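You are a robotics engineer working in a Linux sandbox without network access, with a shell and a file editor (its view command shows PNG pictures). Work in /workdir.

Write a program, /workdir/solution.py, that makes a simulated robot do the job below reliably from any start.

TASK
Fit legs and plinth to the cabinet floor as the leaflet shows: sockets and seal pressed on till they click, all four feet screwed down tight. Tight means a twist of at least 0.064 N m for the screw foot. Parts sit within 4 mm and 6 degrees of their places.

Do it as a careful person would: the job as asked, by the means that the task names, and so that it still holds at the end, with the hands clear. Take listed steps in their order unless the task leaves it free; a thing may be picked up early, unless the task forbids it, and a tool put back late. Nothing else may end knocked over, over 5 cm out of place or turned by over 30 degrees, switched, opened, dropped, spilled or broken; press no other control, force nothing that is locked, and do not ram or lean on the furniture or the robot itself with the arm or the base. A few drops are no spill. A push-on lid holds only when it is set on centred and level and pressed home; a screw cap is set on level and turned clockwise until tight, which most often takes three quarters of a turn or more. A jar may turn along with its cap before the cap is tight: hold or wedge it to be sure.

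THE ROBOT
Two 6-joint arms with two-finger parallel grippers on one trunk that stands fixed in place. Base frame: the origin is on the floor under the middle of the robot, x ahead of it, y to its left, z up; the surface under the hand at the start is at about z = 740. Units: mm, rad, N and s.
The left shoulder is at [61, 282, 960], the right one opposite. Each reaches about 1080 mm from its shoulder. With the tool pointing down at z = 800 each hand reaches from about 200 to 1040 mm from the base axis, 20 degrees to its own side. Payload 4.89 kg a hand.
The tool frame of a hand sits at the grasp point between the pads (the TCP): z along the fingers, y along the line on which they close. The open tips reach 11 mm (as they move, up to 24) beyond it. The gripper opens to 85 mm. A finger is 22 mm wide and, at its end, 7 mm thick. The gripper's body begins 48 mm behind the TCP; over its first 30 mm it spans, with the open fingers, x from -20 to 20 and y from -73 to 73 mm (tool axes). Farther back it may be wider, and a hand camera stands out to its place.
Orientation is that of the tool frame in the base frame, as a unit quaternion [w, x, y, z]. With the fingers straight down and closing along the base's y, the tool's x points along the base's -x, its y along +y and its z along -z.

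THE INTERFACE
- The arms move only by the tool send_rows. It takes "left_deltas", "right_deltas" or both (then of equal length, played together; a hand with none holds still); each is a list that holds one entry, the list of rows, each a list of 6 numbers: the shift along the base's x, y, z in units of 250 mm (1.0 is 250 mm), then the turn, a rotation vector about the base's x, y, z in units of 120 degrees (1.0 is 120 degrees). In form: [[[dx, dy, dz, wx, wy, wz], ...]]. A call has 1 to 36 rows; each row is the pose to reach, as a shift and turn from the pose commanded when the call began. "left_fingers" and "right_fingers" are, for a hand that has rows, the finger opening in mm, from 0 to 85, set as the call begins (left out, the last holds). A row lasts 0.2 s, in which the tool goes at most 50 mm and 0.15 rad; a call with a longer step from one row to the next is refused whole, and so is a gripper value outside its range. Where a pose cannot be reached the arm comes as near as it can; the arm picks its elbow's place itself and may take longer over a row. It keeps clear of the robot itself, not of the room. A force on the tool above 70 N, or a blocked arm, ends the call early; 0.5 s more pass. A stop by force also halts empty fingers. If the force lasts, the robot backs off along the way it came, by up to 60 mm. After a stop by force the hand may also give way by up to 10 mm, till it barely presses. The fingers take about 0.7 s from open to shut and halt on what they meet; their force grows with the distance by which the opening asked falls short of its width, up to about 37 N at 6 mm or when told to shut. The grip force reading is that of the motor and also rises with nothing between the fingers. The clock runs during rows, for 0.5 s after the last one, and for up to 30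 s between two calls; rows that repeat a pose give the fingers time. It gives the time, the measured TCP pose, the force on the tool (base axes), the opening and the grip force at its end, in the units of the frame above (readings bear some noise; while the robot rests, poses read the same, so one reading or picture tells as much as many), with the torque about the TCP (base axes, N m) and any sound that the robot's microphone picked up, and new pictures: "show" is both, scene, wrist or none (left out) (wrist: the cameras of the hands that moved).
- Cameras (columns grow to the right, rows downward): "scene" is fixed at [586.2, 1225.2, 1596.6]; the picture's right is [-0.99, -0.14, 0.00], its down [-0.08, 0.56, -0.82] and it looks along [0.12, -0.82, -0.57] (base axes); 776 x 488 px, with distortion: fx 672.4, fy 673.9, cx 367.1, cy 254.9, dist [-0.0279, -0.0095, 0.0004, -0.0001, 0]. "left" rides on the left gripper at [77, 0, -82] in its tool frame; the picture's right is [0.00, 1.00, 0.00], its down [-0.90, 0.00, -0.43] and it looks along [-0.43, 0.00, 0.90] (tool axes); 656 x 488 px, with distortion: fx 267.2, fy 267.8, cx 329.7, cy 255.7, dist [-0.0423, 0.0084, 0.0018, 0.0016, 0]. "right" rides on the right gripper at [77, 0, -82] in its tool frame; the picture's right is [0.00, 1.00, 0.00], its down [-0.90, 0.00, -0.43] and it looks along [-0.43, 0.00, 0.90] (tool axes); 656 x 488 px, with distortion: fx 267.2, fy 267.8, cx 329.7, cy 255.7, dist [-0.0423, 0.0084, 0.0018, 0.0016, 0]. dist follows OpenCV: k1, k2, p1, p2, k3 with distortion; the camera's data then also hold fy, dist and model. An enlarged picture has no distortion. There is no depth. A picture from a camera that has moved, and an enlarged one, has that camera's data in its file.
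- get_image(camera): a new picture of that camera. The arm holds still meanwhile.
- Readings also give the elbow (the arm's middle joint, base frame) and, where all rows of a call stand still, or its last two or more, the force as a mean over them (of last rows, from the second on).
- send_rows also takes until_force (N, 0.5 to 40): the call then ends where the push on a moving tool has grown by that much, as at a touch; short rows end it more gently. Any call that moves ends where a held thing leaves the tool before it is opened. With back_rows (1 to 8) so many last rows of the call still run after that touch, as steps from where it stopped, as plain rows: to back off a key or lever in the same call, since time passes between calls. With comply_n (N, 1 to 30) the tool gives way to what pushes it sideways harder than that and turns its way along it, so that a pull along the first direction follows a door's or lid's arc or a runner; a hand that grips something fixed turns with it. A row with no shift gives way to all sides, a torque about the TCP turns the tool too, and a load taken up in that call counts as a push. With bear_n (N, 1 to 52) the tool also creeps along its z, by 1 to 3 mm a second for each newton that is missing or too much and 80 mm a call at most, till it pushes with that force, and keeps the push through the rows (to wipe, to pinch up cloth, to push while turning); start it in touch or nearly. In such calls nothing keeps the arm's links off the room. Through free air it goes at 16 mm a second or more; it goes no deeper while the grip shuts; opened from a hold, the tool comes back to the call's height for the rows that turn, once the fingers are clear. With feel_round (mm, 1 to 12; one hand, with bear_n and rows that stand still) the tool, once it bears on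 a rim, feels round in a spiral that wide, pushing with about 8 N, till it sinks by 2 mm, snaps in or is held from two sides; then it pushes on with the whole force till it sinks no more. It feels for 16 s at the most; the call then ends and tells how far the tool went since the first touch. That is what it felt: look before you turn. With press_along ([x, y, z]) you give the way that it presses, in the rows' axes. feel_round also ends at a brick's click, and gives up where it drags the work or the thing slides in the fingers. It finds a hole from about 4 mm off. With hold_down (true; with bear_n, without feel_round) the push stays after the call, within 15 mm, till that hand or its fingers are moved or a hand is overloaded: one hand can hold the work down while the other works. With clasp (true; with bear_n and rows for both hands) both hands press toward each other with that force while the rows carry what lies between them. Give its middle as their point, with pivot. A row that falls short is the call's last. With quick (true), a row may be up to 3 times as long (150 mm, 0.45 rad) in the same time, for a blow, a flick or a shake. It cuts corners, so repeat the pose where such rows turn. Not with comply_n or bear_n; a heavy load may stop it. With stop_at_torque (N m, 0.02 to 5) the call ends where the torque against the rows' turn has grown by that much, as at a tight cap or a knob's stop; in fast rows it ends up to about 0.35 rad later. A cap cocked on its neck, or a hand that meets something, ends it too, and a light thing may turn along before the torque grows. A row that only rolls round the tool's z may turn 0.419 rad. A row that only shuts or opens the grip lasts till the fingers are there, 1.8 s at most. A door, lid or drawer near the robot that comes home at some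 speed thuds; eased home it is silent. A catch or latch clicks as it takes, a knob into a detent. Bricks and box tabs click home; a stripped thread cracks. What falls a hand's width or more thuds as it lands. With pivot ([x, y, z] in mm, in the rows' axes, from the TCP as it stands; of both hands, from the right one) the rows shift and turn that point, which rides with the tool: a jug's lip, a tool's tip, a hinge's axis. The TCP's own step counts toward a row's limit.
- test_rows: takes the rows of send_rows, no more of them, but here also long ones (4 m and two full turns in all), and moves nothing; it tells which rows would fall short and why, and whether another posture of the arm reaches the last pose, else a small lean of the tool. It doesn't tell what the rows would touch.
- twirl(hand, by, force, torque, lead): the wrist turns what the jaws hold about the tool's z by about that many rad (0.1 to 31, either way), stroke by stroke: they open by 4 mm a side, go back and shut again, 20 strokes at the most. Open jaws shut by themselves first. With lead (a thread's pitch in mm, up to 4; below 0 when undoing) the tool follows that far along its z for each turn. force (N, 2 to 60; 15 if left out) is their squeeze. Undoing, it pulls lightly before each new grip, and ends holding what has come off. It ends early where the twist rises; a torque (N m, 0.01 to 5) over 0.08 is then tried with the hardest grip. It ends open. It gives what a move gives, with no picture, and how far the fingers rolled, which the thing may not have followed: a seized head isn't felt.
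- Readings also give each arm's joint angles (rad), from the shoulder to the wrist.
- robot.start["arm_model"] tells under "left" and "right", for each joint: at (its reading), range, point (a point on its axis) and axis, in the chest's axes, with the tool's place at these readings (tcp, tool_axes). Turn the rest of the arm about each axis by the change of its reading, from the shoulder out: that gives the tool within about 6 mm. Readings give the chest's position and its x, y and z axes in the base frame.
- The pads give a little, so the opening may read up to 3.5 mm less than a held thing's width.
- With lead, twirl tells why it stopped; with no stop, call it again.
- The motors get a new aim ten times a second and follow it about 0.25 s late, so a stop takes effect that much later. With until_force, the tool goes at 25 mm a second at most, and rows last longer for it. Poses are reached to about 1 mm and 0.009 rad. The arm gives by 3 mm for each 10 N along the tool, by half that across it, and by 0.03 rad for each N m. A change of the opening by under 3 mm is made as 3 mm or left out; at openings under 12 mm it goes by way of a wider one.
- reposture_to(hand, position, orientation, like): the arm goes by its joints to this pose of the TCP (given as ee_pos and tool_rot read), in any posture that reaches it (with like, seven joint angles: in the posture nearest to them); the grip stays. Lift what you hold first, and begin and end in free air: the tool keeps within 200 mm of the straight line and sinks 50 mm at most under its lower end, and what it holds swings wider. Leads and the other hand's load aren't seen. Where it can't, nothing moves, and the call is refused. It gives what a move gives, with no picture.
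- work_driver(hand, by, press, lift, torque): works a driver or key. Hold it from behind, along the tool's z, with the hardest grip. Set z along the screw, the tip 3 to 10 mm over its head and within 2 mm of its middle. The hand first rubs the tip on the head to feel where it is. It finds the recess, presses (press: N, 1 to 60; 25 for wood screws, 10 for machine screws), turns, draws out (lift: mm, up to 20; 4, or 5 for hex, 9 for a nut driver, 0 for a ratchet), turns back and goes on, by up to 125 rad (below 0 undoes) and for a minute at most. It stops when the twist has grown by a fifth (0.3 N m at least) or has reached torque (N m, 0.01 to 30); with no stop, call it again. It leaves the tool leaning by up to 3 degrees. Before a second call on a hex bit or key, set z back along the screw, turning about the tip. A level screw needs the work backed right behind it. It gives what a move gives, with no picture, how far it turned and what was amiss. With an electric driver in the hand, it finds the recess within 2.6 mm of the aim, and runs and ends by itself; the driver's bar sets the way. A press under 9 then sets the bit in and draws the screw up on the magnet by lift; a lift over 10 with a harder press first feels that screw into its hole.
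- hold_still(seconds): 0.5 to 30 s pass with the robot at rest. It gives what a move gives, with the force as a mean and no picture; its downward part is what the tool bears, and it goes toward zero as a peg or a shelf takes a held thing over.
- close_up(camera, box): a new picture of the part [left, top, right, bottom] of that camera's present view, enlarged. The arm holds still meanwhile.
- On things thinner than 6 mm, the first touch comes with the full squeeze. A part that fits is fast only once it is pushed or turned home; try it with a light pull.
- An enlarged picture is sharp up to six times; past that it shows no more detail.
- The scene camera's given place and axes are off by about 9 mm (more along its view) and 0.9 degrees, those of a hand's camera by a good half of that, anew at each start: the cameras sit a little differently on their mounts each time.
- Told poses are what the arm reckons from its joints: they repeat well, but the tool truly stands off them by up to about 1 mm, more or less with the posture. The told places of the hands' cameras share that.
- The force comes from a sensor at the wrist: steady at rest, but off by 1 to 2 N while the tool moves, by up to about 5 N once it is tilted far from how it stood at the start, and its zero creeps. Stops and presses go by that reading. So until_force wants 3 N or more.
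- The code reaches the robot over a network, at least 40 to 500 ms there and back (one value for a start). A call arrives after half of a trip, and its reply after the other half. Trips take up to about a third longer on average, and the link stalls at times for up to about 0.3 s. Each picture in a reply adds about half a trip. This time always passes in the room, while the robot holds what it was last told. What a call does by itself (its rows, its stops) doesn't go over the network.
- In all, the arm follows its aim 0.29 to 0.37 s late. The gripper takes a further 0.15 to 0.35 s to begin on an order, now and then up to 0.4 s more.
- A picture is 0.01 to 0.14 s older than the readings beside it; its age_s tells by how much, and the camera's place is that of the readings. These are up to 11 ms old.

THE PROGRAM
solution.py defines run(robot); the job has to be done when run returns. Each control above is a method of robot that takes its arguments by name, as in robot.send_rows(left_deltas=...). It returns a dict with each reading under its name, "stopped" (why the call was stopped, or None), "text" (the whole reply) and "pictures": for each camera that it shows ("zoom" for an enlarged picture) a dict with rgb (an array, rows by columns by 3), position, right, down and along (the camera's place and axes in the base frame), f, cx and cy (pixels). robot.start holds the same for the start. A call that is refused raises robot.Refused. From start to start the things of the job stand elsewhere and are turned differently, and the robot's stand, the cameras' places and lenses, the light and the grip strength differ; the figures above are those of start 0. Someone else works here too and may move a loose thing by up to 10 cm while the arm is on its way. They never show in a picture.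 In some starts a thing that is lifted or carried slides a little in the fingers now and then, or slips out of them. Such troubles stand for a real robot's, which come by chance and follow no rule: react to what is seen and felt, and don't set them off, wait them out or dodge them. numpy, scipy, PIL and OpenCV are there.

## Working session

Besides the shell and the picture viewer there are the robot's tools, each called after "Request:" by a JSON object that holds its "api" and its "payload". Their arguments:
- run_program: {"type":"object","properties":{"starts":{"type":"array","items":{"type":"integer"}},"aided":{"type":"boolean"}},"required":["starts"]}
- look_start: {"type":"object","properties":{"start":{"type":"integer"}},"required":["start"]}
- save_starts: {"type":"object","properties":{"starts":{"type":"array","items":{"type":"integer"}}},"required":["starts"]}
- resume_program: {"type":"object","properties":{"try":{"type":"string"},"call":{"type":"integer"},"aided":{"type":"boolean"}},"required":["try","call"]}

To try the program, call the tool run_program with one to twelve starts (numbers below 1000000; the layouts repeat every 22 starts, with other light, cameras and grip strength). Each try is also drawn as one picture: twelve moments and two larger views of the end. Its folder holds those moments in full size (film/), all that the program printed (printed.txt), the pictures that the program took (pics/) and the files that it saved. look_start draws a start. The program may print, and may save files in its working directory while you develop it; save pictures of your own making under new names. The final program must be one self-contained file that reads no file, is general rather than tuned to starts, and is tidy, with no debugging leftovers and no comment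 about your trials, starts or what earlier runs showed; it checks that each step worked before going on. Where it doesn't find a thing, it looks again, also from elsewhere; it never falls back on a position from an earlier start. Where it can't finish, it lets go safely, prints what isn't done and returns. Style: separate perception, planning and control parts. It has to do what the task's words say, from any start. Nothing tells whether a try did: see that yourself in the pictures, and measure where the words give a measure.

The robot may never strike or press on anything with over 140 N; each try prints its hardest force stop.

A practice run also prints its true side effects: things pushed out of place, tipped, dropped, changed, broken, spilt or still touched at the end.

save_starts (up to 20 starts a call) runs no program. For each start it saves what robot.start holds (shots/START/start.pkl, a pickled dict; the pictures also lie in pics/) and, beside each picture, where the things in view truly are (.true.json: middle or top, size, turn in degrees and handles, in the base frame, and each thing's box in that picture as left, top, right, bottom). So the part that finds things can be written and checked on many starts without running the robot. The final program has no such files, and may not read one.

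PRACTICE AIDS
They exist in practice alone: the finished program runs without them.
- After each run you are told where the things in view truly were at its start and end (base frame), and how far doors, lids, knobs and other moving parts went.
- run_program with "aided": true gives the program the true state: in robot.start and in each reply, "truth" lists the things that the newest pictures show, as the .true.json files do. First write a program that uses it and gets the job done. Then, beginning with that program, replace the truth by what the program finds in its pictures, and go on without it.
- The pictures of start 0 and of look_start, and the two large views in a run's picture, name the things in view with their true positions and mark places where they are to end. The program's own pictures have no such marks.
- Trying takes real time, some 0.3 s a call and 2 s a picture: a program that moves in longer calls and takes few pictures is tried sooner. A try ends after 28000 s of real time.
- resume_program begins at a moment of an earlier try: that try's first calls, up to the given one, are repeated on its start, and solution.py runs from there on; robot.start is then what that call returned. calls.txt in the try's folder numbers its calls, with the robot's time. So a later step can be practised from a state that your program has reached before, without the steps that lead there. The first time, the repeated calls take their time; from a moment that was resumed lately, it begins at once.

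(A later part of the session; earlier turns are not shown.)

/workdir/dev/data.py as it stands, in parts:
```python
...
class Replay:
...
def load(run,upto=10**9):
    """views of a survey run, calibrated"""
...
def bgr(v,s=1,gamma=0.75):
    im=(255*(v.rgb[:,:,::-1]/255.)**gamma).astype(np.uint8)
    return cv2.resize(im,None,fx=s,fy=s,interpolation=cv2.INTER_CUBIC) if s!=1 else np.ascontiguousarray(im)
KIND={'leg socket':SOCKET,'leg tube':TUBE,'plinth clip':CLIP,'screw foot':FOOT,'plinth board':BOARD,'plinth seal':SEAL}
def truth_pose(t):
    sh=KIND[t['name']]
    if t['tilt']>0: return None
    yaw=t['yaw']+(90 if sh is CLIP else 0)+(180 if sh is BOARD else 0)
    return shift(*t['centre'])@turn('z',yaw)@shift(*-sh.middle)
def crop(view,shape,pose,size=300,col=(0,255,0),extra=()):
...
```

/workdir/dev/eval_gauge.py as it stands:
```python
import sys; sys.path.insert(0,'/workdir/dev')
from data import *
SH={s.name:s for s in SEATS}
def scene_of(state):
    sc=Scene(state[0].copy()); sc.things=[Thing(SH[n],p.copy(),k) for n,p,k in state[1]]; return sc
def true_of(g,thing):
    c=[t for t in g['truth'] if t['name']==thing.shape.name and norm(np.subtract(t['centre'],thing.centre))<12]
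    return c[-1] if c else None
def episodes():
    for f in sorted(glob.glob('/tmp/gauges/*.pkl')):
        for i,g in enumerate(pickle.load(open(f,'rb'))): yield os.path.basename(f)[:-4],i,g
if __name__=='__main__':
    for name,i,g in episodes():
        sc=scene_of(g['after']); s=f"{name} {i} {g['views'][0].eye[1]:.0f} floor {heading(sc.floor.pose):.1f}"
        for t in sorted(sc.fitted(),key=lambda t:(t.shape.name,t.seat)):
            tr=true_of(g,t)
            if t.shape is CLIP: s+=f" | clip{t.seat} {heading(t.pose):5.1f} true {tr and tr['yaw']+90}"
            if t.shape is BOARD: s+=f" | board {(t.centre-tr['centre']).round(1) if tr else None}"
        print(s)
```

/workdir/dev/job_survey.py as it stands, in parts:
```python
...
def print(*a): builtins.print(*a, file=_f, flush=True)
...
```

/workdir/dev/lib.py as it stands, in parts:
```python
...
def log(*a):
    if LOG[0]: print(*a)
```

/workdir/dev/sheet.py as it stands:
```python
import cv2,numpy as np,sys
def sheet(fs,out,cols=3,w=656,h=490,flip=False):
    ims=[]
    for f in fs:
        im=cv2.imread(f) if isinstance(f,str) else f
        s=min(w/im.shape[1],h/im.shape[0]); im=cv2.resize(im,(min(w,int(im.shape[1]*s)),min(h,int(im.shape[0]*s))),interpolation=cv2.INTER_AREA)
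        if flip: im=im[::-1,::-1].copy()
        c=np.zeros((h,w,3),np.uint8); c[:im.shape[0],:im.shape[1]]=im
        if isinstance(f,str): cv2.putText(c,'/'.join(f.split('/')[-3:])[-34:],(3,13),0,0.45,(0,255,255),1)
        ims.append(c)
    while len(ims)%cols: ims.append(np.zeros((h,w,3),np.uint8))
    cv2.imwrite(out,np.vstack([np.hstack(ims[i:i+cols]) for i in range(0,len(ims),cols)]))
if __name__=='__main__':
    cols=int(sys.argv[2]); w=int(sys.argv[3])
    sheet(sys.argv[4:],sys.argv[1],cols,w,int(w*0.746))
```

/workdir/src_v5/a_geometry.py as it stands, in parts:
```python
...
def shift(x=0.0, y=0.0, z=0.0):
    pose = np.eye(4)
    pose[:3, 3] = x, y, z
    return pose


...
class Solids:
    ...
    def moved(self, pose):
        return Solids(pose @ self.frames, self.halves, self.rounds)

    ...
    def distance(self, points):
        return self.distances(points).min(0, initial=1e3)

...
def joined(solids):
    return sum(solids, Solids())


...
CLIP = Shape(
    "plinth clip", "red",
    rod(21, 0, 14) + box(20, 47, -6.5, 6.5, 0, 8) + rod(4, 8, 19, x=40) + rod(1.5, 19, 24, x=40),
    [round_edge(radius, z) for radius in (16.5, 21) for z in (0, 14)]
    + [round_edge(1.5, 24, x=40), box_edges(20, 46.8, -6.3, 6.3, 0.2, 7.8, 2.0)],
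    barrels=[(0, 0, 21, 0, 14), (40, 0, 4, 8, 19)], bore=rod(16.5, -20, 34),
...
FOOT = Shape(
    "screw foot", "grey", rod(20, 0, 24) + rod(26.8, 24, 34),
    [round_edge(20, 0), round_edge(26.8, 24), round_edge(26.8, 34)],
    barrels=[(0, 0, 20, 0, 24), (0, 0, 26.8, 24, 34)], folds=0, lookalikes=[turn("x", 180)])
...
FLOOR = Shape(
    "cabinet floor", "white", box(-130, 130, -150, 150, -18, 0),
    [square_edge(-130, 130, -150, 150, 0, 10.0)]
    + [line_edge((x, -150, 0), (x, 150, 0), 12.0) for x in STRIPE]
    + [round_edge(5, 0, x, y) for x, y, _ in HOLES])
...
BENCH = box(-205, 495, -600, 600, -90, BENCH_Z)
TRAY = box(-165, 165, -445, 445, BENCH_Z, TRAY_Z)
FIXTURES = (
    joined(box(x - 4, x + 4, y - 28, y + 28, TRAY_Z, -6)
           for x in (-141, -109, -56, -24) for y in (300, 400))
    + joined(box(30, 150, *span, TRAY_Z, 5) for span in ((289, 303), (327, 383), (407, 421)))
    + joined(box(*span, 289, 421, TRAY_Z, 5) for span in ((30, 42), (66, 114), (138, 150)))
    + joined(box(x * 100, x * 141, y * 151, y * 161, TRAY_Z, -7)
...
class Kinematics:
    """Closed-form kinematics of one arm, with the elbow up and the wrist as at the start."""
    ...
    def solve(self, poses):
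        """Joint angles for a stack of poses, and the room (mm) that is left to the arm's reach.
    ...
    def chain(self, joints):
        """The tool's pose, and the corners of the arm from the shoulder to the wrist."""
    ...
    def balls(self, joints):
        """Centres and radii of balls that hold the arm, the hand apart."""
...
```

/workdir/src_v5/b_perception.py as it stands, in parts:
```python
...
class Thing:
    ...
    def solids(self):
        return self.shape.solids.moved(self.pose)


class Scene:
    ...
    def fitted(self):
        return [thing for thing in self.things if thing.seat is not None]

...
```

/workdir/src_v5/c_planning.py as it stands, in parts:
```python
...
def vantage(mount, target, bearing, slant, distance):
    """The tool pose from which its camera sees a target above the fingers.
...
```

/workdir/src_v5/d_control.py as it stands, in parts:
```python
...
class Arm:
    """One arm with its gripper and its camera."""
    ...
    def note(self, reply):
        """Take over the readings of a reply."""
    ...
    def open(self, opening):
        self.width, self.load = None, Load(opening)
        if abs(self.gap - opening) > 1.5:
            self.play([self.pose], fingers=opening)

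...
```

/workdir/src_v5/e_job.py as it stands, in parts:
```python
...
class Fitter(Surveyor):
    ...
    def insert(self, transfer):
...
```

```bash
cd /workdir && cat > /tmp/v1.py <<'E'
import sys; sys.path.insert(0,'/workdir/dev')
from eval_gauge import *
rows=[]
for name,i in (('019_start55',4),('019_start52',2),('019_start59',2)):
    g=pickle.load(open(f'/tmp/gauges/{name}.pkl','rb'))[i]; sc=scene_of(g['after'])
    for t in sorted([t for t in sc.fitted() if t.shape is CLIP],key=lambda t:t.seat)[:1 if '52' in name else 2][(1 if '59' in name else 0):]:
        rows.append(np.hstack([crop(v,CLIP,t.pose,260,col=c) for v in g['views'] for c in (None,(0,255,0))]))
cv2.imwrite('/tmp/v1.png',np.vstack(rows))
g=pickle.load(open(f'/tmp/gauges/019_start55.pkl','rb'))[4]
cv2.imwrite('/tmp/v2.png',np.hstack([bgr(v) for v in g['views']]))
E
python3 /tmp/v1.py
```

```text
(no output)
```

View /tmp/v1.png

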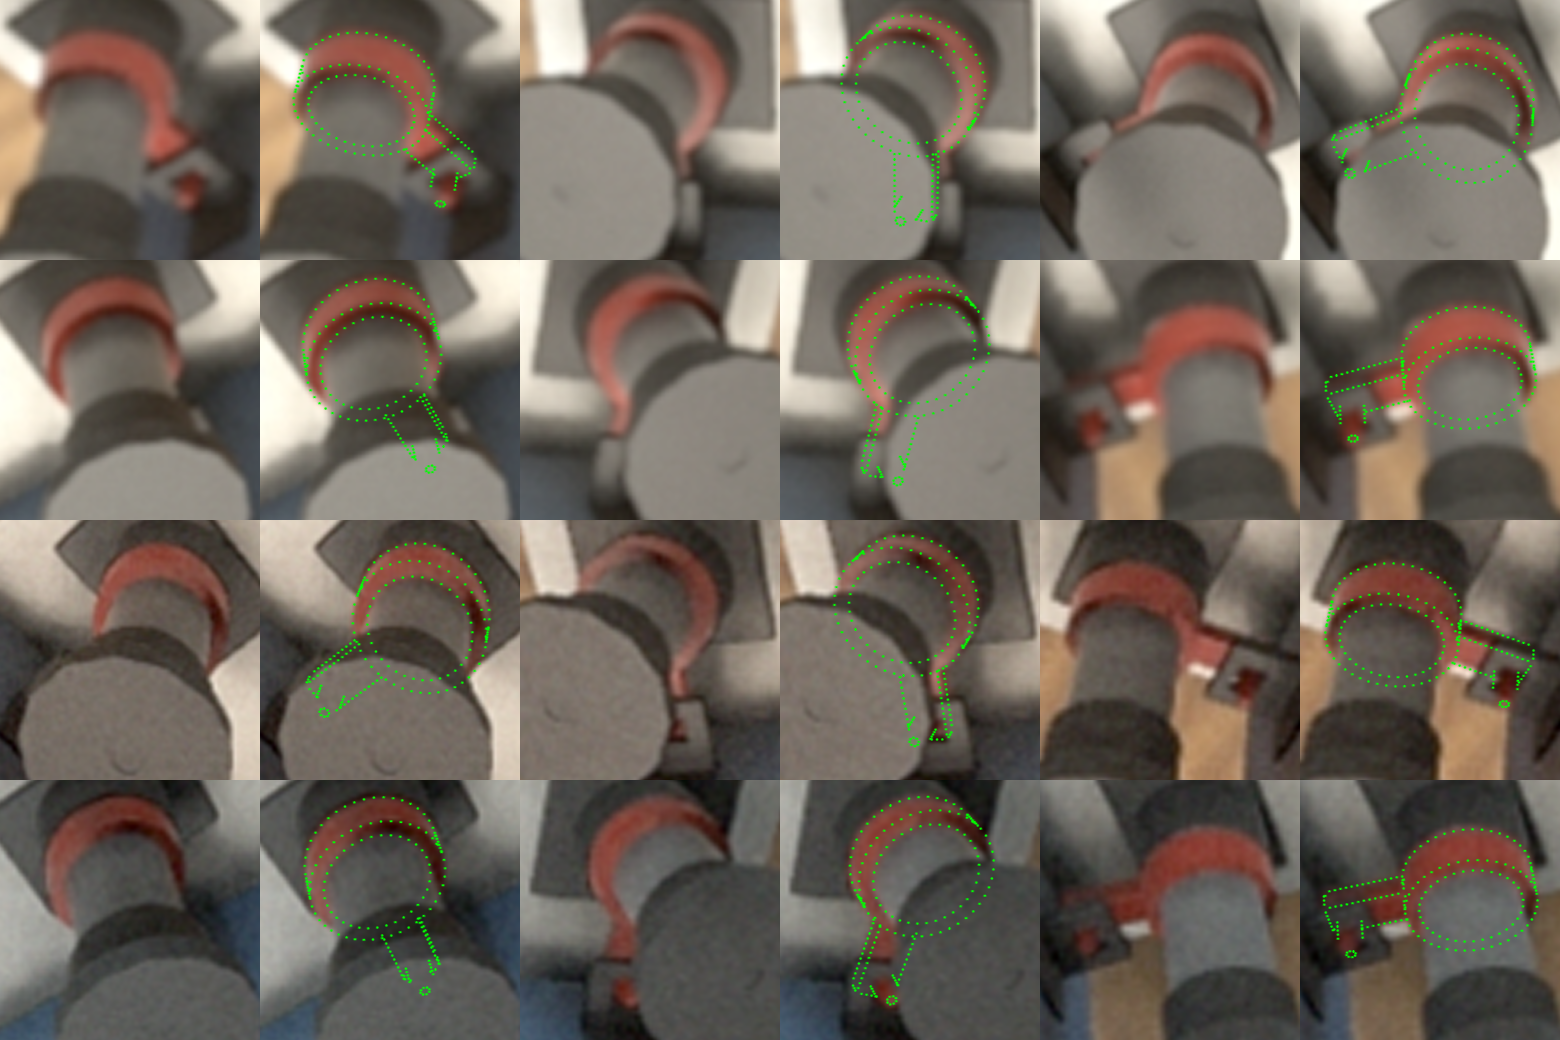

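View /tmp/v2.png

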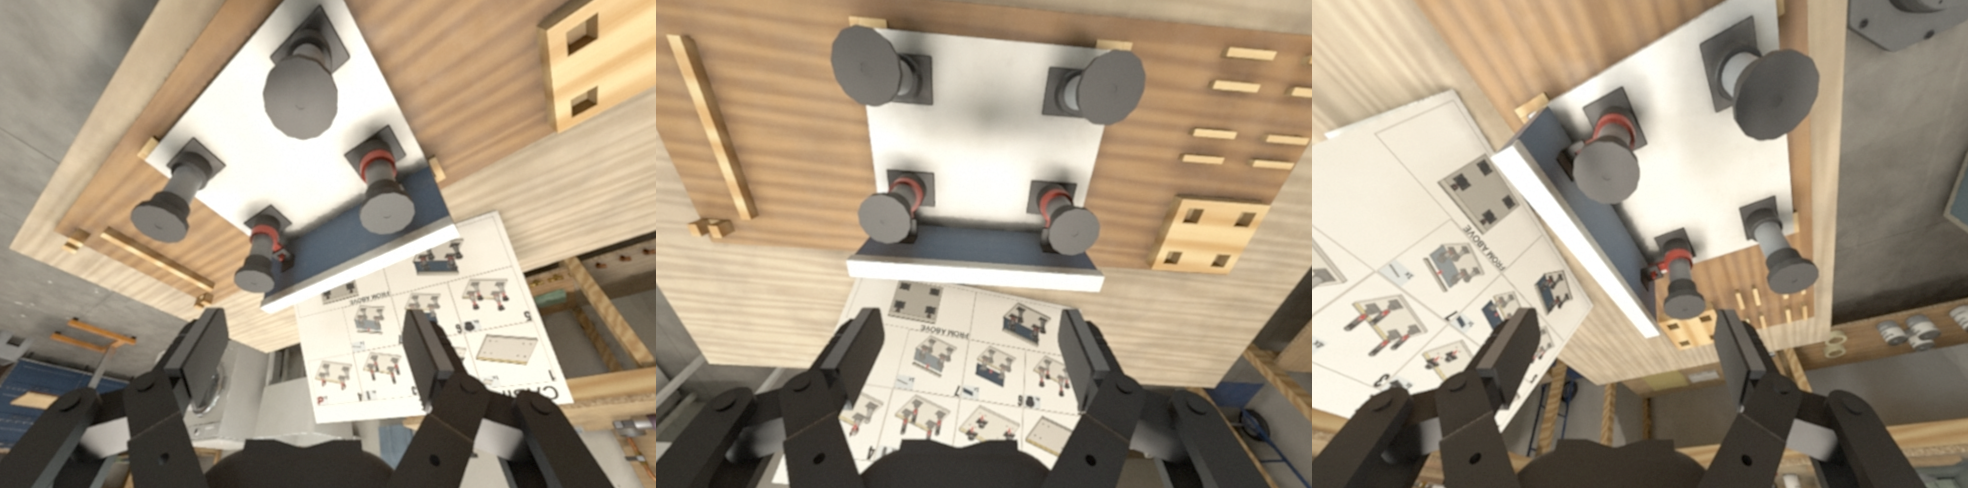

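```bash
cd /workdir && ls runs/019_start59/*clip* runs/019_start65/*clip* | tail -30; python3 dev/sheet.py /tmp/v3.png 3 520 runs/019_start55/s080_look_clip.jpg runs/019_start55/s086_look_clip.jpg $(ls runs/019_start59/*look_clip* | tail -2) $(ls runs/019_start65/*look_clip* | tail -1) runs/019_start55/s079_look_board.jpg; grep -B6 -A8 TROUBLE runs/019_start59/dev.txt | cut -c1-200;  grep -B8 -A8 TROUBLE runs/019_start69/dev.txt | cut -c1-200; grep -B8 -A8 TROUBLE runs/019_start55/dev.txt | cut -c1-200
```

```text
runs/019_start59/s042_look_clip.jpg
runs/019_start59/s043_hand_clip.jpg
runs/019_start59/s044_hand_clip.jpg
runs/019_start59/s046_look_clip.jpg
runs/019_start59/s047_look_clip.jpg
runs/019_start59/s048_hand_clip.jpg
runs/019_start59/s049_hand_clip.jpg
runs/019_start59/s051_look_clip.jpg
runs/019_start59/s088_look_clip.jpg
runs/019_start59/s089_look_clip.jpg
runs/019_start65/s041_look_clip.jpg
runs/019_start65/s042_hand_clip.jpg
runs/019_start65/s043_hand_clip.jpg
runs/019_start65/s045_look_clip.jpg
runs/019_start65/s046_look_clip.jpg
runs/019_start65/s047_hand_clip.jpg
runs/019_start65/s048_hand_clip.jpg
runs/019_start65/s050_look_clip.jpg
runs/019_start65/s087_look_clip.jpg
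  off seat d[-0.3 -0.8  1. ] r[0.1 0.6 0.8]
leg tube 3 [605 s]: left from [974. 481. 756.] tilt 90 cost 10.0 rest
  inspect q 0.75/187 d[-0.5  0.7 -0.4] r[-0.3  0.1  0.1]
  at grasp [-0.5 -0.3  0. ]
  lifted 31.6 [ 0.2  0.5 -1.3]
  in hand q 0.80/85 d[-0.5  0.3  0.5] r[ 0.  -0.6  0.5]
TROUBLE there is no free way for the left arm 633.0
  in hand q 0.82/86 d[ 0.1 -0.4  0.1] r[ 0.  -0.1 -0. ]
  in hand q 0.85/84 d[-0.1 -1.5 -0.3] r[-0.   0.3 -0.2]
    ! ["stopped in row 7 (left hand): the force on the tool changed by as much as was asked; the commanded pose now lies on the row's line"]
  inspect q 0.81/188 d[-0.3 -0.2  0.3] r[-0.3  0.4  0.1]
leg tube 3 [670 s]: right from [736. 188. 768.] tilt 40 cost 5.2 
  inspect q 0.79/187 d[-0.5  1.2  0.3] r[ 0.1 -0.2 -0.1]
  at grasp [-0.7 -0.2 -0.3]
  lifted 32.0 [0.9 0.1 1.2]
--
  gauge plinth clip q 0.66/325 d[0.5 0.2 0.3] r[-0.3  0.5  0.3]
  gauge plinth clip q 0.64/347 d[-0.3 -1.5  0.2] r[-0.1  1.  -6.3]
  adjust plinth clip right tilt 40 d[0.3 1.6 0. ] r[ 0.  -0.   6.3]
  inspect q 0.78/116 d[-0.2  0.7  0.5] r[ 0.  -0.8 -0.4]
  at grasp [0.8 0.2 9.8]
  gap 60.4
TROUBLE the hand did not get hold of the plinth clip 1846.7
  search [856.  68. 813.] ['plinth clip']
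  seated? plinth clip q 0.59/521 d[-0.8 -1.4 -0.6] r[-0.2 -0.6 -1.6]
  off seat d[-0.8 -1.4 -0.6] r[-0.2 -0.6 -1.6]
  base q 0.75/1679 d[-0.1  0.1  0. ] r[-0. -0.  0.]
  gauge plinth board q 0.60/901 d[ 1.3 -1.6  0.1] r[-0.1 -0.5  0.2]
  gauge plinth clip q 0.65/324 d[0.5 0.2 0.4] r[-0.4  0.7  0.5]
  gauge plinth clip q 0.65/340 d[-0.1 -1.5  0.1] r[-0.   0.5 -6. ]
  adjust plinth clip left tilt 40 d[0.1 1.5 0. ] r[0. 0. 6.]
    ! ["stopped in row 27 (left hand): the force on the tool changed by as much as was asked; the commanded pose now lies on the row's lin"]
  touch h -0.1 [ 0.1 -0.2] [-0.3 -0.4  0.4]
  inspect q 0.91/88 d[-0.4  0.1  0. ] r[ 0.1  0.2 -0. ]
  off seat d[-2.   0.6  0. ] r[ 0.1  0.2 -0. ]
screw foot 0 [1042 s]: right from [ 785. -138.  768.] tilt 0 cost 0.0 
  inspect q 0.79/105 d[ 0.5  0.2 -0.1] r[-0.3 -0.3  0. ]
  at grasp [-0.4 -0.1 -0.2]
  gap 0.0
TROUBLE the hand did not get hold of the screw foot 1078.8
  search [ 786. -138.  768.] ['screw foot']
  found screw foot [ 702.6 -141.2  768.7] lean 1 q 0.73
screw foot 0 [1102 s]: right from [ 703. -141.  769.] tilt 0 cost 0.0 
  inspect q 0.79/106 d[ 0.4  0.1 -0.3] r[-0.2 -0.1  0. ]
  at grasp [ 0.7 -0.2 -0.4]
  lifted 53.2 [ 0.5  0.5 -0.2]
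  in hand q 0.74/106 d[ 0.1 -0.5  0.4] r[ 0.2  0.2 -0.1]
  in hand q 0.73/106 d[-0.3 -0.  -0.2] r[ 0.  -0.1 -0. ]
  in hand q 0.59/158 d[-0.2 -0.4 -0.1] r[ 0.  -0.2 -0.2]
  host q 0.72/222 d[-1.4 -1.6 -0. ] r[-0.3 -0.1  0. ]
    ! ["stopped in row 11 (left hand): the force on the tool changed by as much as was asked; the commanded pose now lies on the row's lin"]
  touch h 0.7 [-0.  -0.2] [-0.6  0.3  0.5]
  inspect q 0.84/125 d[-0.7  0.  -0.2] r[-0.1  0.2 -0.4]
  off seat d[-2.1 -1.6  0.4] r[ 0.1  0.1 -0.3]
leg tube 2 [661 s]: left from [865. 483. 755.] tilt 60 cost 11.3 rest
  inspect q 0.03/166 d[ 0.1  0.  -0. ] r[-0. -0. -0.]
TROUBLE the leg tube is not where it was thought to be 680.8
  search [865. 483. 755.] ['leg tube']
  found leg tube [813.2 492.8 755. ] lean 90 q 0.62
leg tube 2 [706 s]: left from [915. 472. 755.] tilt 40 cost 4.8 
  inspect q 0.76/175 d[ 1.5 -0.6  0.9] r[-0.7  0.7 -0.3]
  at grasp [ 0.5 -0.2  0.5]
  lifted 32.0 [-3.2 -0.3 -1. ]
  in hand q 0.71/140 d[ 0.  -1.1  0.3] r[-1.   0.7 -0.9]
  in hand q 0.70/155 d[1.2 0.6 0.6] r[-1.5  1.6 -1. ]
```

View /tmp/v3.png

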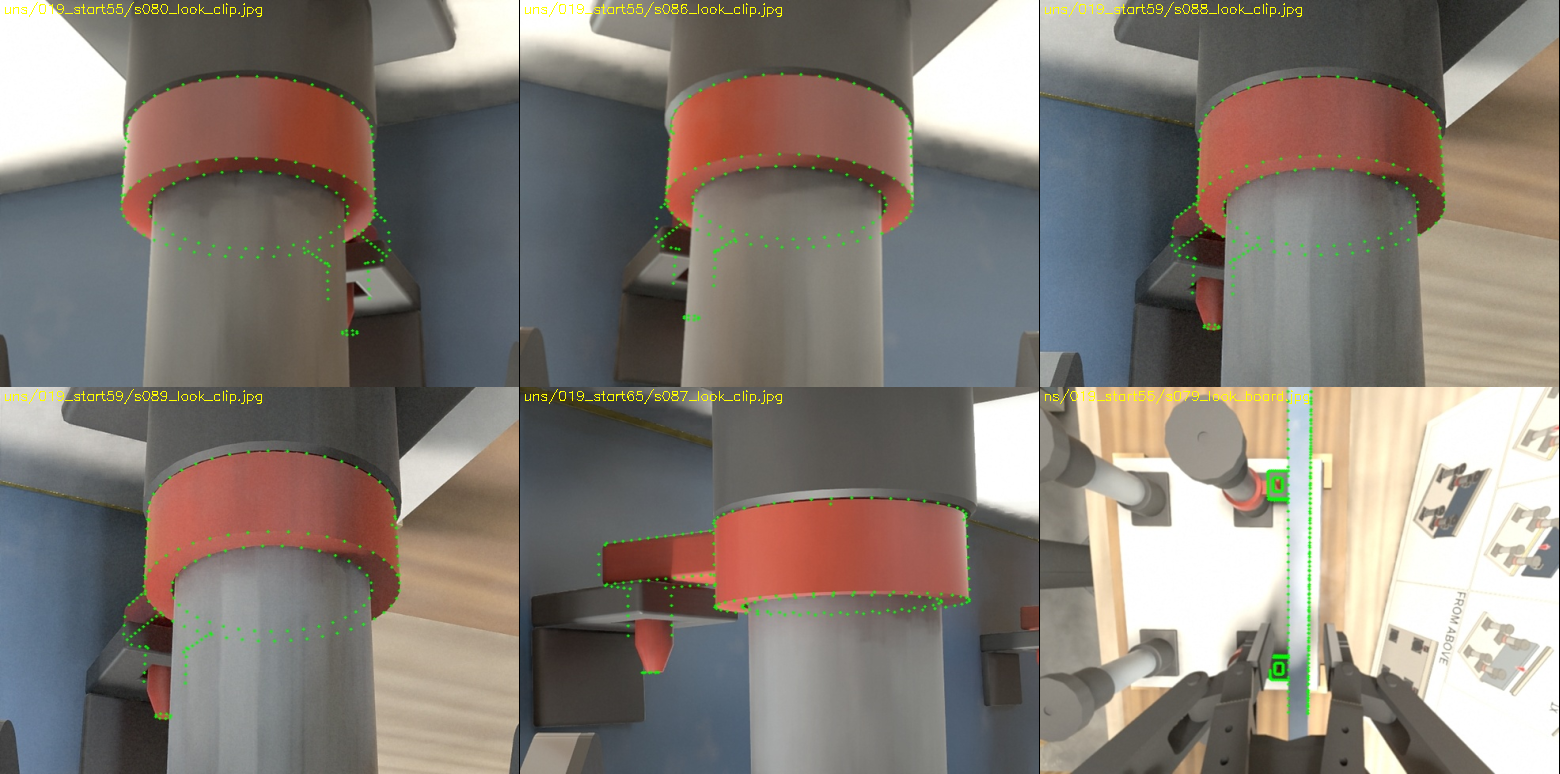

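```bash
cd /workdir && cat > /tmp/r1.py <<'E'
import sys; sys.path.insert(0,'/workdir/dev')
from data import *
R=Replay('runs/019_start55'); arms=[Arm(R,s) for s in('left','right')]
for ox,oy in((0,0),(0,100),(0,200),(50,0),(50,200),(80,100)):
    T=np.array([795+ox+85,-30+oy,770+45.])
    for a in arms:
        s=f'{ox},{oy} {a.side:5}'
        for b,sl,d in((-90,30,300),(90,30,300),(-90,35,330),(90,35,330),(0,0,280),(90,0,280),(-90,0,280),(180,0,280),(-80,35,330),(80,35,330),(0,6,280)):
            tool=vantage(a.mount,T,-a.kinematics.sign*b,sl,d)
            s+=f' {b},{sl}:{a.kinematics.solve(tool)[1]:5.0f}'
        print(s)
L=R.log
R=Replay('runs/019_start59')
for n,(nm,k,r) in enumerate(R.log):
    if nm=='send_rows' and 1830<r.get('clock',0)<1850: print(n,r['clock'],{a:b for a,b in k.items() if 'deltas' not in a},len(k.get('right_deltas',[[]])[0]),r['right_ee_pos'],r['right_force'],r['right_moment'],r['right_finger_gap'],r['stopped'])
E
python3 /tmp/r1.py
```

```text
0,0 left  -90,30: -119 90,30:  -10 -90,35: -156 90,35:    4 0,0: -167 90,0: -117 -90,0:   -1 180,0:   53 -80,35: -131 80,35:   30 0,6: -127
0,0 right -90,30:  -89 90,30:    8 -90,35: -124 90,35:   18 0,0: -144 90,0:  -87 -90,0:   18 180,0:   80 -80,35:  -98 80,35:   46 0,6: -103
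0,100 left  -90,30:  -68 90,30:   20 -90,35: -101 90,35:   28 0,0: -130 90,0:  -64 -90,0:   29 180,0:  101 -80,35:  -74 80,35:   56 0,6:  -88
0,100 right -90,30: -144 90,30:  -26 -90,35: -182 90,35:  -11 0,0: -185 90,0: -142 -90,0:  -16 180,0:   29 -80,35: -157 80,35:   16 0,6: -145
0,200 left  -90,30:  -24 90,30:   40 -90,35:  -53 90,35:   41 0,0: -101 90,0:  -20 -90,0:   48 180,0:-1000 -80,35:  -25 80,35:   70 0,6:  -58
0,200 right -90,30: -204 90,30:  -70 -90,35: -246 90,35:  -48 0,0: -232 90,0: -204 -90,0:  -59 180,0:  -30 -80,35: -222 80,35:  -23 0,6: -194
50,0 left  -90,30: -159 90,30:  -54 -90,35: -194 90,35:  -41 0,0: -211 90,0: -157 -90,0:  -45 180,0:   12 -80,35: -168 80,35:  -14 0,6: -170
50,0 right -90,30: -130 90,30:  -38 -90,35: -164 90,35:  -28 0,0: -189 90,0: -128 -90,0:  -28 180,0:   38 -80,35: -137 80,35:    0 0,6: -147
50,200 left  -90,30:  -68 90,30:   -6 -90,35:  -95 90,35:   -5 0,0: -147 90,0:  -63 -90,0:    1 180,0:-1000 -80,35:  -67 80,35:   24 0,6: -104
50,200 right -90,30: -241 90,30: -112 -90,35: -281 90,35:  -91 0,0: -273 90,0: -240 -90,0: -101 180,0:  -67 -80,35: -256 80,35:  -66 0,6: -235
80,100 left  -90,30: -135 90,30:  -53 -90,35: -166 90,35:  -46 0,0: -202 90,0: -132 -90,0:  -45 180,0:   31 -80,35: -139 80,35:  -18 0,6: -160
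80,100 right -90,30: -206 90,30:  -97 -90,35: -243 90,35:  -82 0,0: -254 90,0: -205 -90,0:  -87 180,0:  -35 -80,35: -216 80,35:  -55 0,6: -213
632 1833.3 {} 9 [804.5, 52.1, 915.2] [-0.3, -0.8, 1.4] [0.07, 0.07, 0.02] 85.2 None
633 1834.8 {'right_fingers': 60.0} 1 [804.5, 52.1, 915.2] [-0.4, -0.9, 1.3] [0.09, 0.05, 0.03] 60.4 None
635 1838.1 {'until_force': 10} 5 [804.4, 52.1, 869.7] [-0.4, -0.7, 1.4] [0.06, 0.07, 0.01] 60.4 None
637 1839.5 {'until_force': 10} 2 [802.7, 53.1, 869.6] [-0.2, -0.6, 1.0] [0.08, 0.06, 0.01] 60.4 None
638 1840.7 {} 2 [802.5, 53.2, 868.5] [-0.2, -1.0, 1.2] [0.1, 0.08, 0.04] 60.4 None
639 1843.6 {'until_force': 6} 11 [836.1, 66.9, 836.8] [-0.2, -0.9, 1.0] [0.1, 0.05, 0.02] 60.4 None
640 1846.7 {'until_force': 8} 11 [802.5, 52.5, 869.1] [-0.1, -0.5, 1.0] [0.06, 0.08, 0.0] 60.4 None
641 1849.8 {'until_force': 10} 6 [806.3, 53.6, 919.3] [-0.3, -0.6, 1.1] [0.07, 0.07, -0.01] 60.4 None
```

```bash
cd /workdir && python3 - <<'E'
import pickle,numpy as np
L=pickle.load(open('runs/019_start59/log.pkl','rb'))
for n in (638,639):
    nm,k,r=L[n]; print(np.array(k['right_deltas'][0])[-1]*[250,250,250,120,120,120]); print(r['text'][:900]); print([ (t['name'],t['centre'],t['yaw']) for t in r.get('truth',[]) if 'clip' in t['name'] or 'foot' in t['name']])
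E
```

```text
[ 0.15137901 -0.07796173 -0.43181768 -0.29404885  0.14221797  0.42381265]
clock: 1840.7
left_ee_pos: [420.4, 579.8, 1020.2]
left_tool_rot: [0.001, 0.0, 1.0, 0.0]
left_force: [0.1, 1.0, -0.8]
left_moment: [-0.19, 0.01, 0.0]
left_finger_gap: 72.0
left_finger_force: 0.0
left_joint angles: [-0.764, -0.253, 0.0, 2.107, 1.855, 1.571, -0.764]
left_elbow: [-12.0, 342.1, 1371.9]
right_ee_pos: [802.5, 53.2, 868.5]
right_tool_rot: [0.332, -0.187, 0.922, 0.069]
right_force: [-0.2, -1.0, 1.2]
right_moment: [0.1, 0.08, 0.04]
right_finger_gap: 60.4
right_finger_force: 0.0
right_joint angles: [0.417, 0.883, 0.0, 1.344, 2.916, 1.578, 0.014]
right_elbow: [357.1, -280.9, 1230.1]
right joints allow a turn about the tool's z of: [2.967, -2.967]
chest position: [0.2, -0.1, 959.9]
chest axes: [[1.0, 0.0, 0.0], [0.0, 1.0, 0.0], [0.0, 0.0, 1.0]]
[('plinth clip', [854.0, 68.0, 812.0], -97.0), ('plinth clip', [853.0, -131.0, 812.0], -91.0), ('screw foot', [840.0, -130.0, 873.0], -92.0), ('screw foot', [710.0, -130.0, 873.0], -105.0), ('screw foot', [841.0, 69.0, 873.0], -62.0), ('screw foot', [711.0, 70.0, 873.0], -78.0)]
[ 3.28324125e+01  1.35276654e+01 -4.15471970e+01  2.04139996e-02
 -2.33400429e-01 -2.40988245e-01]
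clock: 1843.6
left_ee_pos: [419.1, 579.8, 1020.8]
left_tool_rot: [0.001, 0.0, 1.0, 0.0]
left_force: [-0.1, 0.8, -0.6]
left_moment: [-0.16, -0.02, 0.0]
left_finger_gap: 72.0
left_finger_force: 0.0
left_joint angles: [-0.764, -0.253, 0.0, 2.107, 1.855, 1.571, -0.764]
left_elbow: [-12.0, 341.1, 1372.0]
right_ee_pos: [836.1, 66.9, 836.8]
right_tool_rot: [0.341, -0.187, 0.919, 0.067]
right_force: [-0.2, -0.9, 1.0]
right_moment: [0.1, 0.05, 0.02]
right_finger_gap: 60.4
right_finger_force: 0.2
right_joint angles: [0.417, 1.007, 0.0, 1.203, 2.918, 1.583, 0.01]
right_elbow: [386.1, -267.9, 1187.1]
right joints allow a turn about the tool's z of: [2.967, -2.967]
the right forearm leant on something, up to 45 N
chest position: [-1.3, -0.0, 960.0]
chest axes: [[1.0, 0.0, 0.0014], [0.0, 1.0, 0.0], [-0.0014, 0.0, 1.0]]
hardest press of base, trunk or arm so far: 45 N
[('plinth clip', [854.0, 68.0, 812.0], -97.0), ('plinth clip', [853.0, -131.0, 812.0], -91.0), ('screw foot', [840.0, -130.0, 873.0], -92.0), ('screw foot', [713.0, -128.0, 873.0], -105.0), ('screw foot', [841.0, 69.0, 873.0], -62.0), ('screw foot', [711.0, 70.0, 873.0], -78.0)]
```

```bash
cd /workdir && cat > dev/odd_lines.py <<'E'
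"""lists every kind of unusual reply line in the runs given"""
import pickle,sys,re,collections
kinds=collections.defaultdict(list)
for run in sys.argv[1:]:
    try: L=pickle.load(open(run+'/log.pkl','rb'))
    except Exception: continue
    for n,(nm,k,r) in enumerate(L):
        for l in (r.get('text') or r.get('refused') or '').splitlines():
            if re.match(r'(clock|left_|right_|chest|picture|truth)',l): continue
            kinds[re.sub(r'-?\d+\.?\d*','#',l)[:150]].append((run[5:],n,l))
for k,v in sorted(kinds.items(),key=lambda kv:len(kv[1])):
    print(len(v),k,sorted({r for r,_,_ in v})[:6] if len(v)<40 else '',[n for _,n,_ in v][:4] if len(v)<10 else '')
E
python3 dev/odd_lines.py runs/01[3-9]_start* | cut -c1-330
```

```text
1 stopped in row # (right hand): the held thing left the tool; the commanded pose is now the measured one ['016_start48'] [632]
2 stopped in row # (left hand): the force on the tool passed its limit at # N (the readings are from after the stop); the commanded pose is now the meas ['015_start22', '015_start28'] [123, 358]
2 left hand out of reach, approached as far as the arm can: row # (row #: joint # at its end (# is at the shoulder); short by # mm and # rad) ['015_start28', '018_start56'] [361, 328]
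2 heard: pop ['016_start53', '016_start54'] [623, 110]
2 heard: thud, thud, thud ['016_start54', '018_start61'] [112, 266]
2 heard: thud ['018_start56'] [326, 683]
2 the right forearm leant on something, up to # N ['019_start59'] [639, 640]
3 heard: thud, thud, thud, thud ['016_start54'] [107, 108, 111]
4 stopped in row # (left hand): the held thing left the tool; the commanded pose is now the measured one ['018_start56', '018_start61', '018_start68'] [326, 683, 265, 233]
6 stopped in row # (right hand): it sank and bears again, or is held from two sides; the commanded pose is now the measured one ['014_start22', '014_start23', '015_start23', '015_start31'] [68, 162, 172, 182]
9 the right tool went since the first touch: [#, #, #] ['014_start22', '014_start23', '015_start23', '015_start31', '016_start45', '018_start64'] [68, 162, 172, 182]
33 hardest press of base, trunk or arm so far: # N ['019_start59'] 
43 stopped in row # (left hand): it sank and bears again, or is held from two sides; the commanded pose is now the measured one  
60 the left tool went since the first touch: [#, #, #]  
146 stopped: the twist at the wrist rose to the torque asked for  
175 heard: snap  
196 stopped in row # (right hand): the force on the tool changed by as much as was asked; the commanded pose now lies on the row's line, as far along as t  
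336 stopped in row # (left hand): the force on the tool changed by as much as was asked; the commanded pose now lies on the row's line, as far along as th  
425 stops so far: #, the hardest at # N  
527 fingers rolled: #  
527 strokes: #  
3173 # times; it has an f, cx and cy of its own  
3620 taken  
7299 right joints allow a turn about the tool's z of: [#, #]  
11139 left joints allow a turn about the tool's z of: [#, #]  
```

```bash
cd /workdir && cat > /tmp/r2.py <<'E'
import sys; sys.path.insert(0,'/workdir/dev')
from data import *
R=Replay('runs/019_start59'); a=Arm(R,'right')
foot=FOOT.solids.moved(shift(710,-130,856))
for n in (638,639):
    a.note(R.log[n][2]); tool,c=a.kinematics.chain(a.joints); print(n,c.round(0),a.joints)
    ce,ra=a.kinematics.balls(a.joints); print((foot.distance(ce)-ra).round(0))
    for p,q in zip(c,c[1:]):
        pts=np.linspace(p,q,100); d=foot.distance(pts); print('  seg',d.min().round(1),d.argmin())
print(R.start['arm_model']['right'])
E
python3 /tmp/r2.py; ls runs/019_start59/film
```

```text
638 [[   6. -297.  960.]
 [ 306. -164. 1230.]
 [ 360. -287. 1230.]
 [ 644. -161.  991.]
 [ 590.  -39.  991.]
 [ 661.   -7. 1054.]
 [ 688.    4. 1018.]] [0.42 0.88 1.34 2.92 1.58 0.01]
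[631. 575. 526. 485. 456. 439. 439. 427. 423. 435. 379. 323. 268. 213. 158. 104.  53.  55.  67. 104. 104. 116. 139. 139. 112.]
  seg 508.8 99
  seg 492.6 98
  seg 110.7 99
  seg 110.7 1
  seg 159.7 0
  seg 168.3 99
639 [[   6. -297.  960.]
 [ 334. -152. 1187.]
 [ 389. -275. 1187.]
 [ 676. -147.  953.]
 [ 622.  -25.  953.]
 [ 691.    6. 1018.]
 [ 720.   18.  983.]] [0.42 1.01 1.2  2.92 1.58 0.01]
[631. 567. 509. 459. 418. 389. 389. 375. 371. 383. 327. 272. 216. 161. 107.  54.   6.   8.  24.  71.  71.  86. 113. 113.  97.]
  seg 458.8 99
  seg 440.9 98
  seg 64.3 99
  seg 64.3 1
  seg 127.4 0
  seg 152.8 99
{'at': [0.11676, 0.04922, 0.0, 1.64497, 1.69489, 1.57027, 0.11729], 'range': [[-2.96706, 2.96706], [-1.65806, 1.95477], [0.0, 0.0], [0.03491, 2.86234], [-1.15192, 4.76475], [-2.96706, 2.96706], [-3.05433, 3.05433]], 'point': [[60.0, -420.0, 0.0], [43.9, -282.9, 0.0], [43.9, -282.9, 0.0], [80.0, -410.6, 424.5], [466.4, -365.3, 376.2], [451.6, -239.1, 376.2], [550.9, -227.4, 276.2]], 'axis': [[0.0, 0.0, 1.0], [-0.1166, 0.9932, 0.0], [0.0, 0.0, 0.0], [-0.1166, 0.9932, 0.0], [0.1166, -0.9932, 0.0], [-0.9932, -0.1166, -0.0006], [0.0005, 0.0006, -1.0]], 'slides': [False, False, False, False, False, False, False], 'tcp': [551.0, -227.3, 134.2], 'tool_axes': [[-1.0, 0.0005, -0.0005], [0.0005, 1.0, 0.0006], [0.0005, 0.0006, -1.0]]}
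00_0s.png
01_39s.png
02_107s.png
03_163s.png
04_248s.png
05_387s.png
06_659s.png
07_915s.png
08_1222s.png
09_1444s.png
10_1706s.png
11_1958s.png
```

View /workdir/runs/019_start59/film.png

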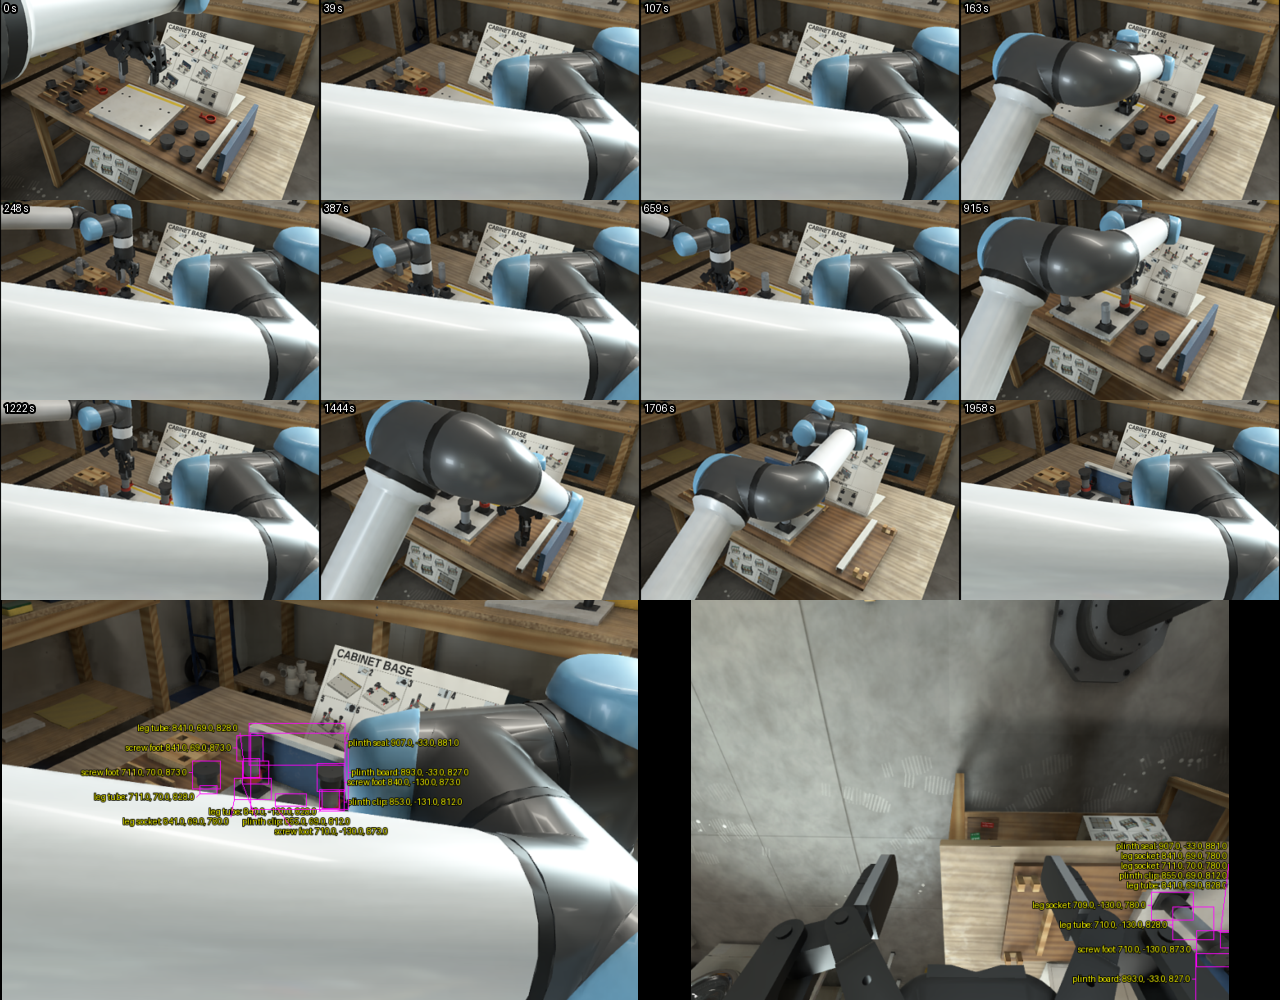

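```bash
cd /workdir && cat > /tmp/r3.py <<'E'
import sys; sys.path.insert(0,'/workdir/dev')
from data import *
OFF={0:(0,0),1:(0,100),2:(0,200),3:(0,100),4:(0,0),5:(0,0),6:(50,200),7:(0,100),8:(0,100),9:(50,0),10:(50,150),11:(0,0),12:(0,100),13:(0,0),14:(0,100),15:(0,0),16:(0,100),17:(0,100),18:(0,100),19:(0,100),20:(0,0),21:(0,100)}
best=collections.defaultdict(list)
for run in sorted(glob.glob('runs/01[45689]_start*')):
    if not os.path.exists(run+'/log.pkl'): continue
    L=pickle.load(open(run+'/log.pkl','rb')); ox,oy=OFF[int(run.split('start')[-1])%22]; fl=shift(795+ox,-30+oy,770)
    fixed=(BENCH+TRAY+FIXTURES+FLOOR.solids).moved(fl); K={s:Kinematics(L[0][2],s) for s in('left','right')}
    mins=collections.defaultdict(lambda:(1e3,))
    for n,(nm,k,r) in enumerate(L):
        if 'left_ee_pos' not in r: continue
        side='left' if 'left_deltas' in k or k.get('hand')=='left' else 'right'
        _,c=K[side].chain(np.array(r[side+'_joint angles'])[Kinematics.FREE])
        if c[3:6,2].min()>1010: continue
        ob=fixed+joined(KIND[t['name']].solids.moved(truth_pose(t)) for t in r.get('truth',[]) if t['name'] in KIND and truth_pose(t) is not None)
        for i,(p,q) in enumerate(zip(c,c[1:])):
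            if i<2: continue
            d=ob.distance(np.linspace(p,q,21)); mins[i]=min(mins[i],(round(d.min()),int(d.argmin()),run[5:],n))
    for i,v in mins.items(): best[i].append(v)
for i,v in best.items(): print(i,sorted(v)[:9])
E
python3 /tmp/r3.py
```

```text
2 [(62, 20, '016_start47', 542), (67, 20, '016_start45', 333), (71, 20, '018_start56', 707), (84, 20, '016_start51', 337), (84, 20, '019_start65', 636), (86, 20, '014_start24', 279), (89, 19, '018_start68', 375), (89, 20, '019_start69', 538), (90, 20, '019_start54', 485)]
3 [(62, 0, '016_start47', 542), (67, 0, '016_start45', 333), (71, 0, '018_start56', 707), (77, 20, '019_start52', 358), (84, 0, '016_start51', 337), (84, 3, '019_start65', 636), (86, 0, '014_start24', 279), (86, 8, '019_start59', 674), (89, 0, '019_start69', 538)]
4 [(72, 6, '019_start52', 358), (74, 20, '018_start58', 547), (85, 5, '016_start51', 329), (88, 6, '019_start69', 538), (89, 6, '016_start47', 533), (103, 3, '019_start59', 670), (107, 0, '018_start68', 376), (109, 6, '019_start55', 712), (109, 20, '016_start45', 333)]
5 [(63, 20, '019_start52', 358), (72, 10, '018_start58', 547), (77, 20, '016_start45', 333), (77, 20, '016_start47', 542), (77, 20, '016_start51', 329), (82, 20, '019_start69', 538), (88, 20, '019_start55', 712), (89, 20, '019_start59', 670), (91, 20, '019_start70', 287)]
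```

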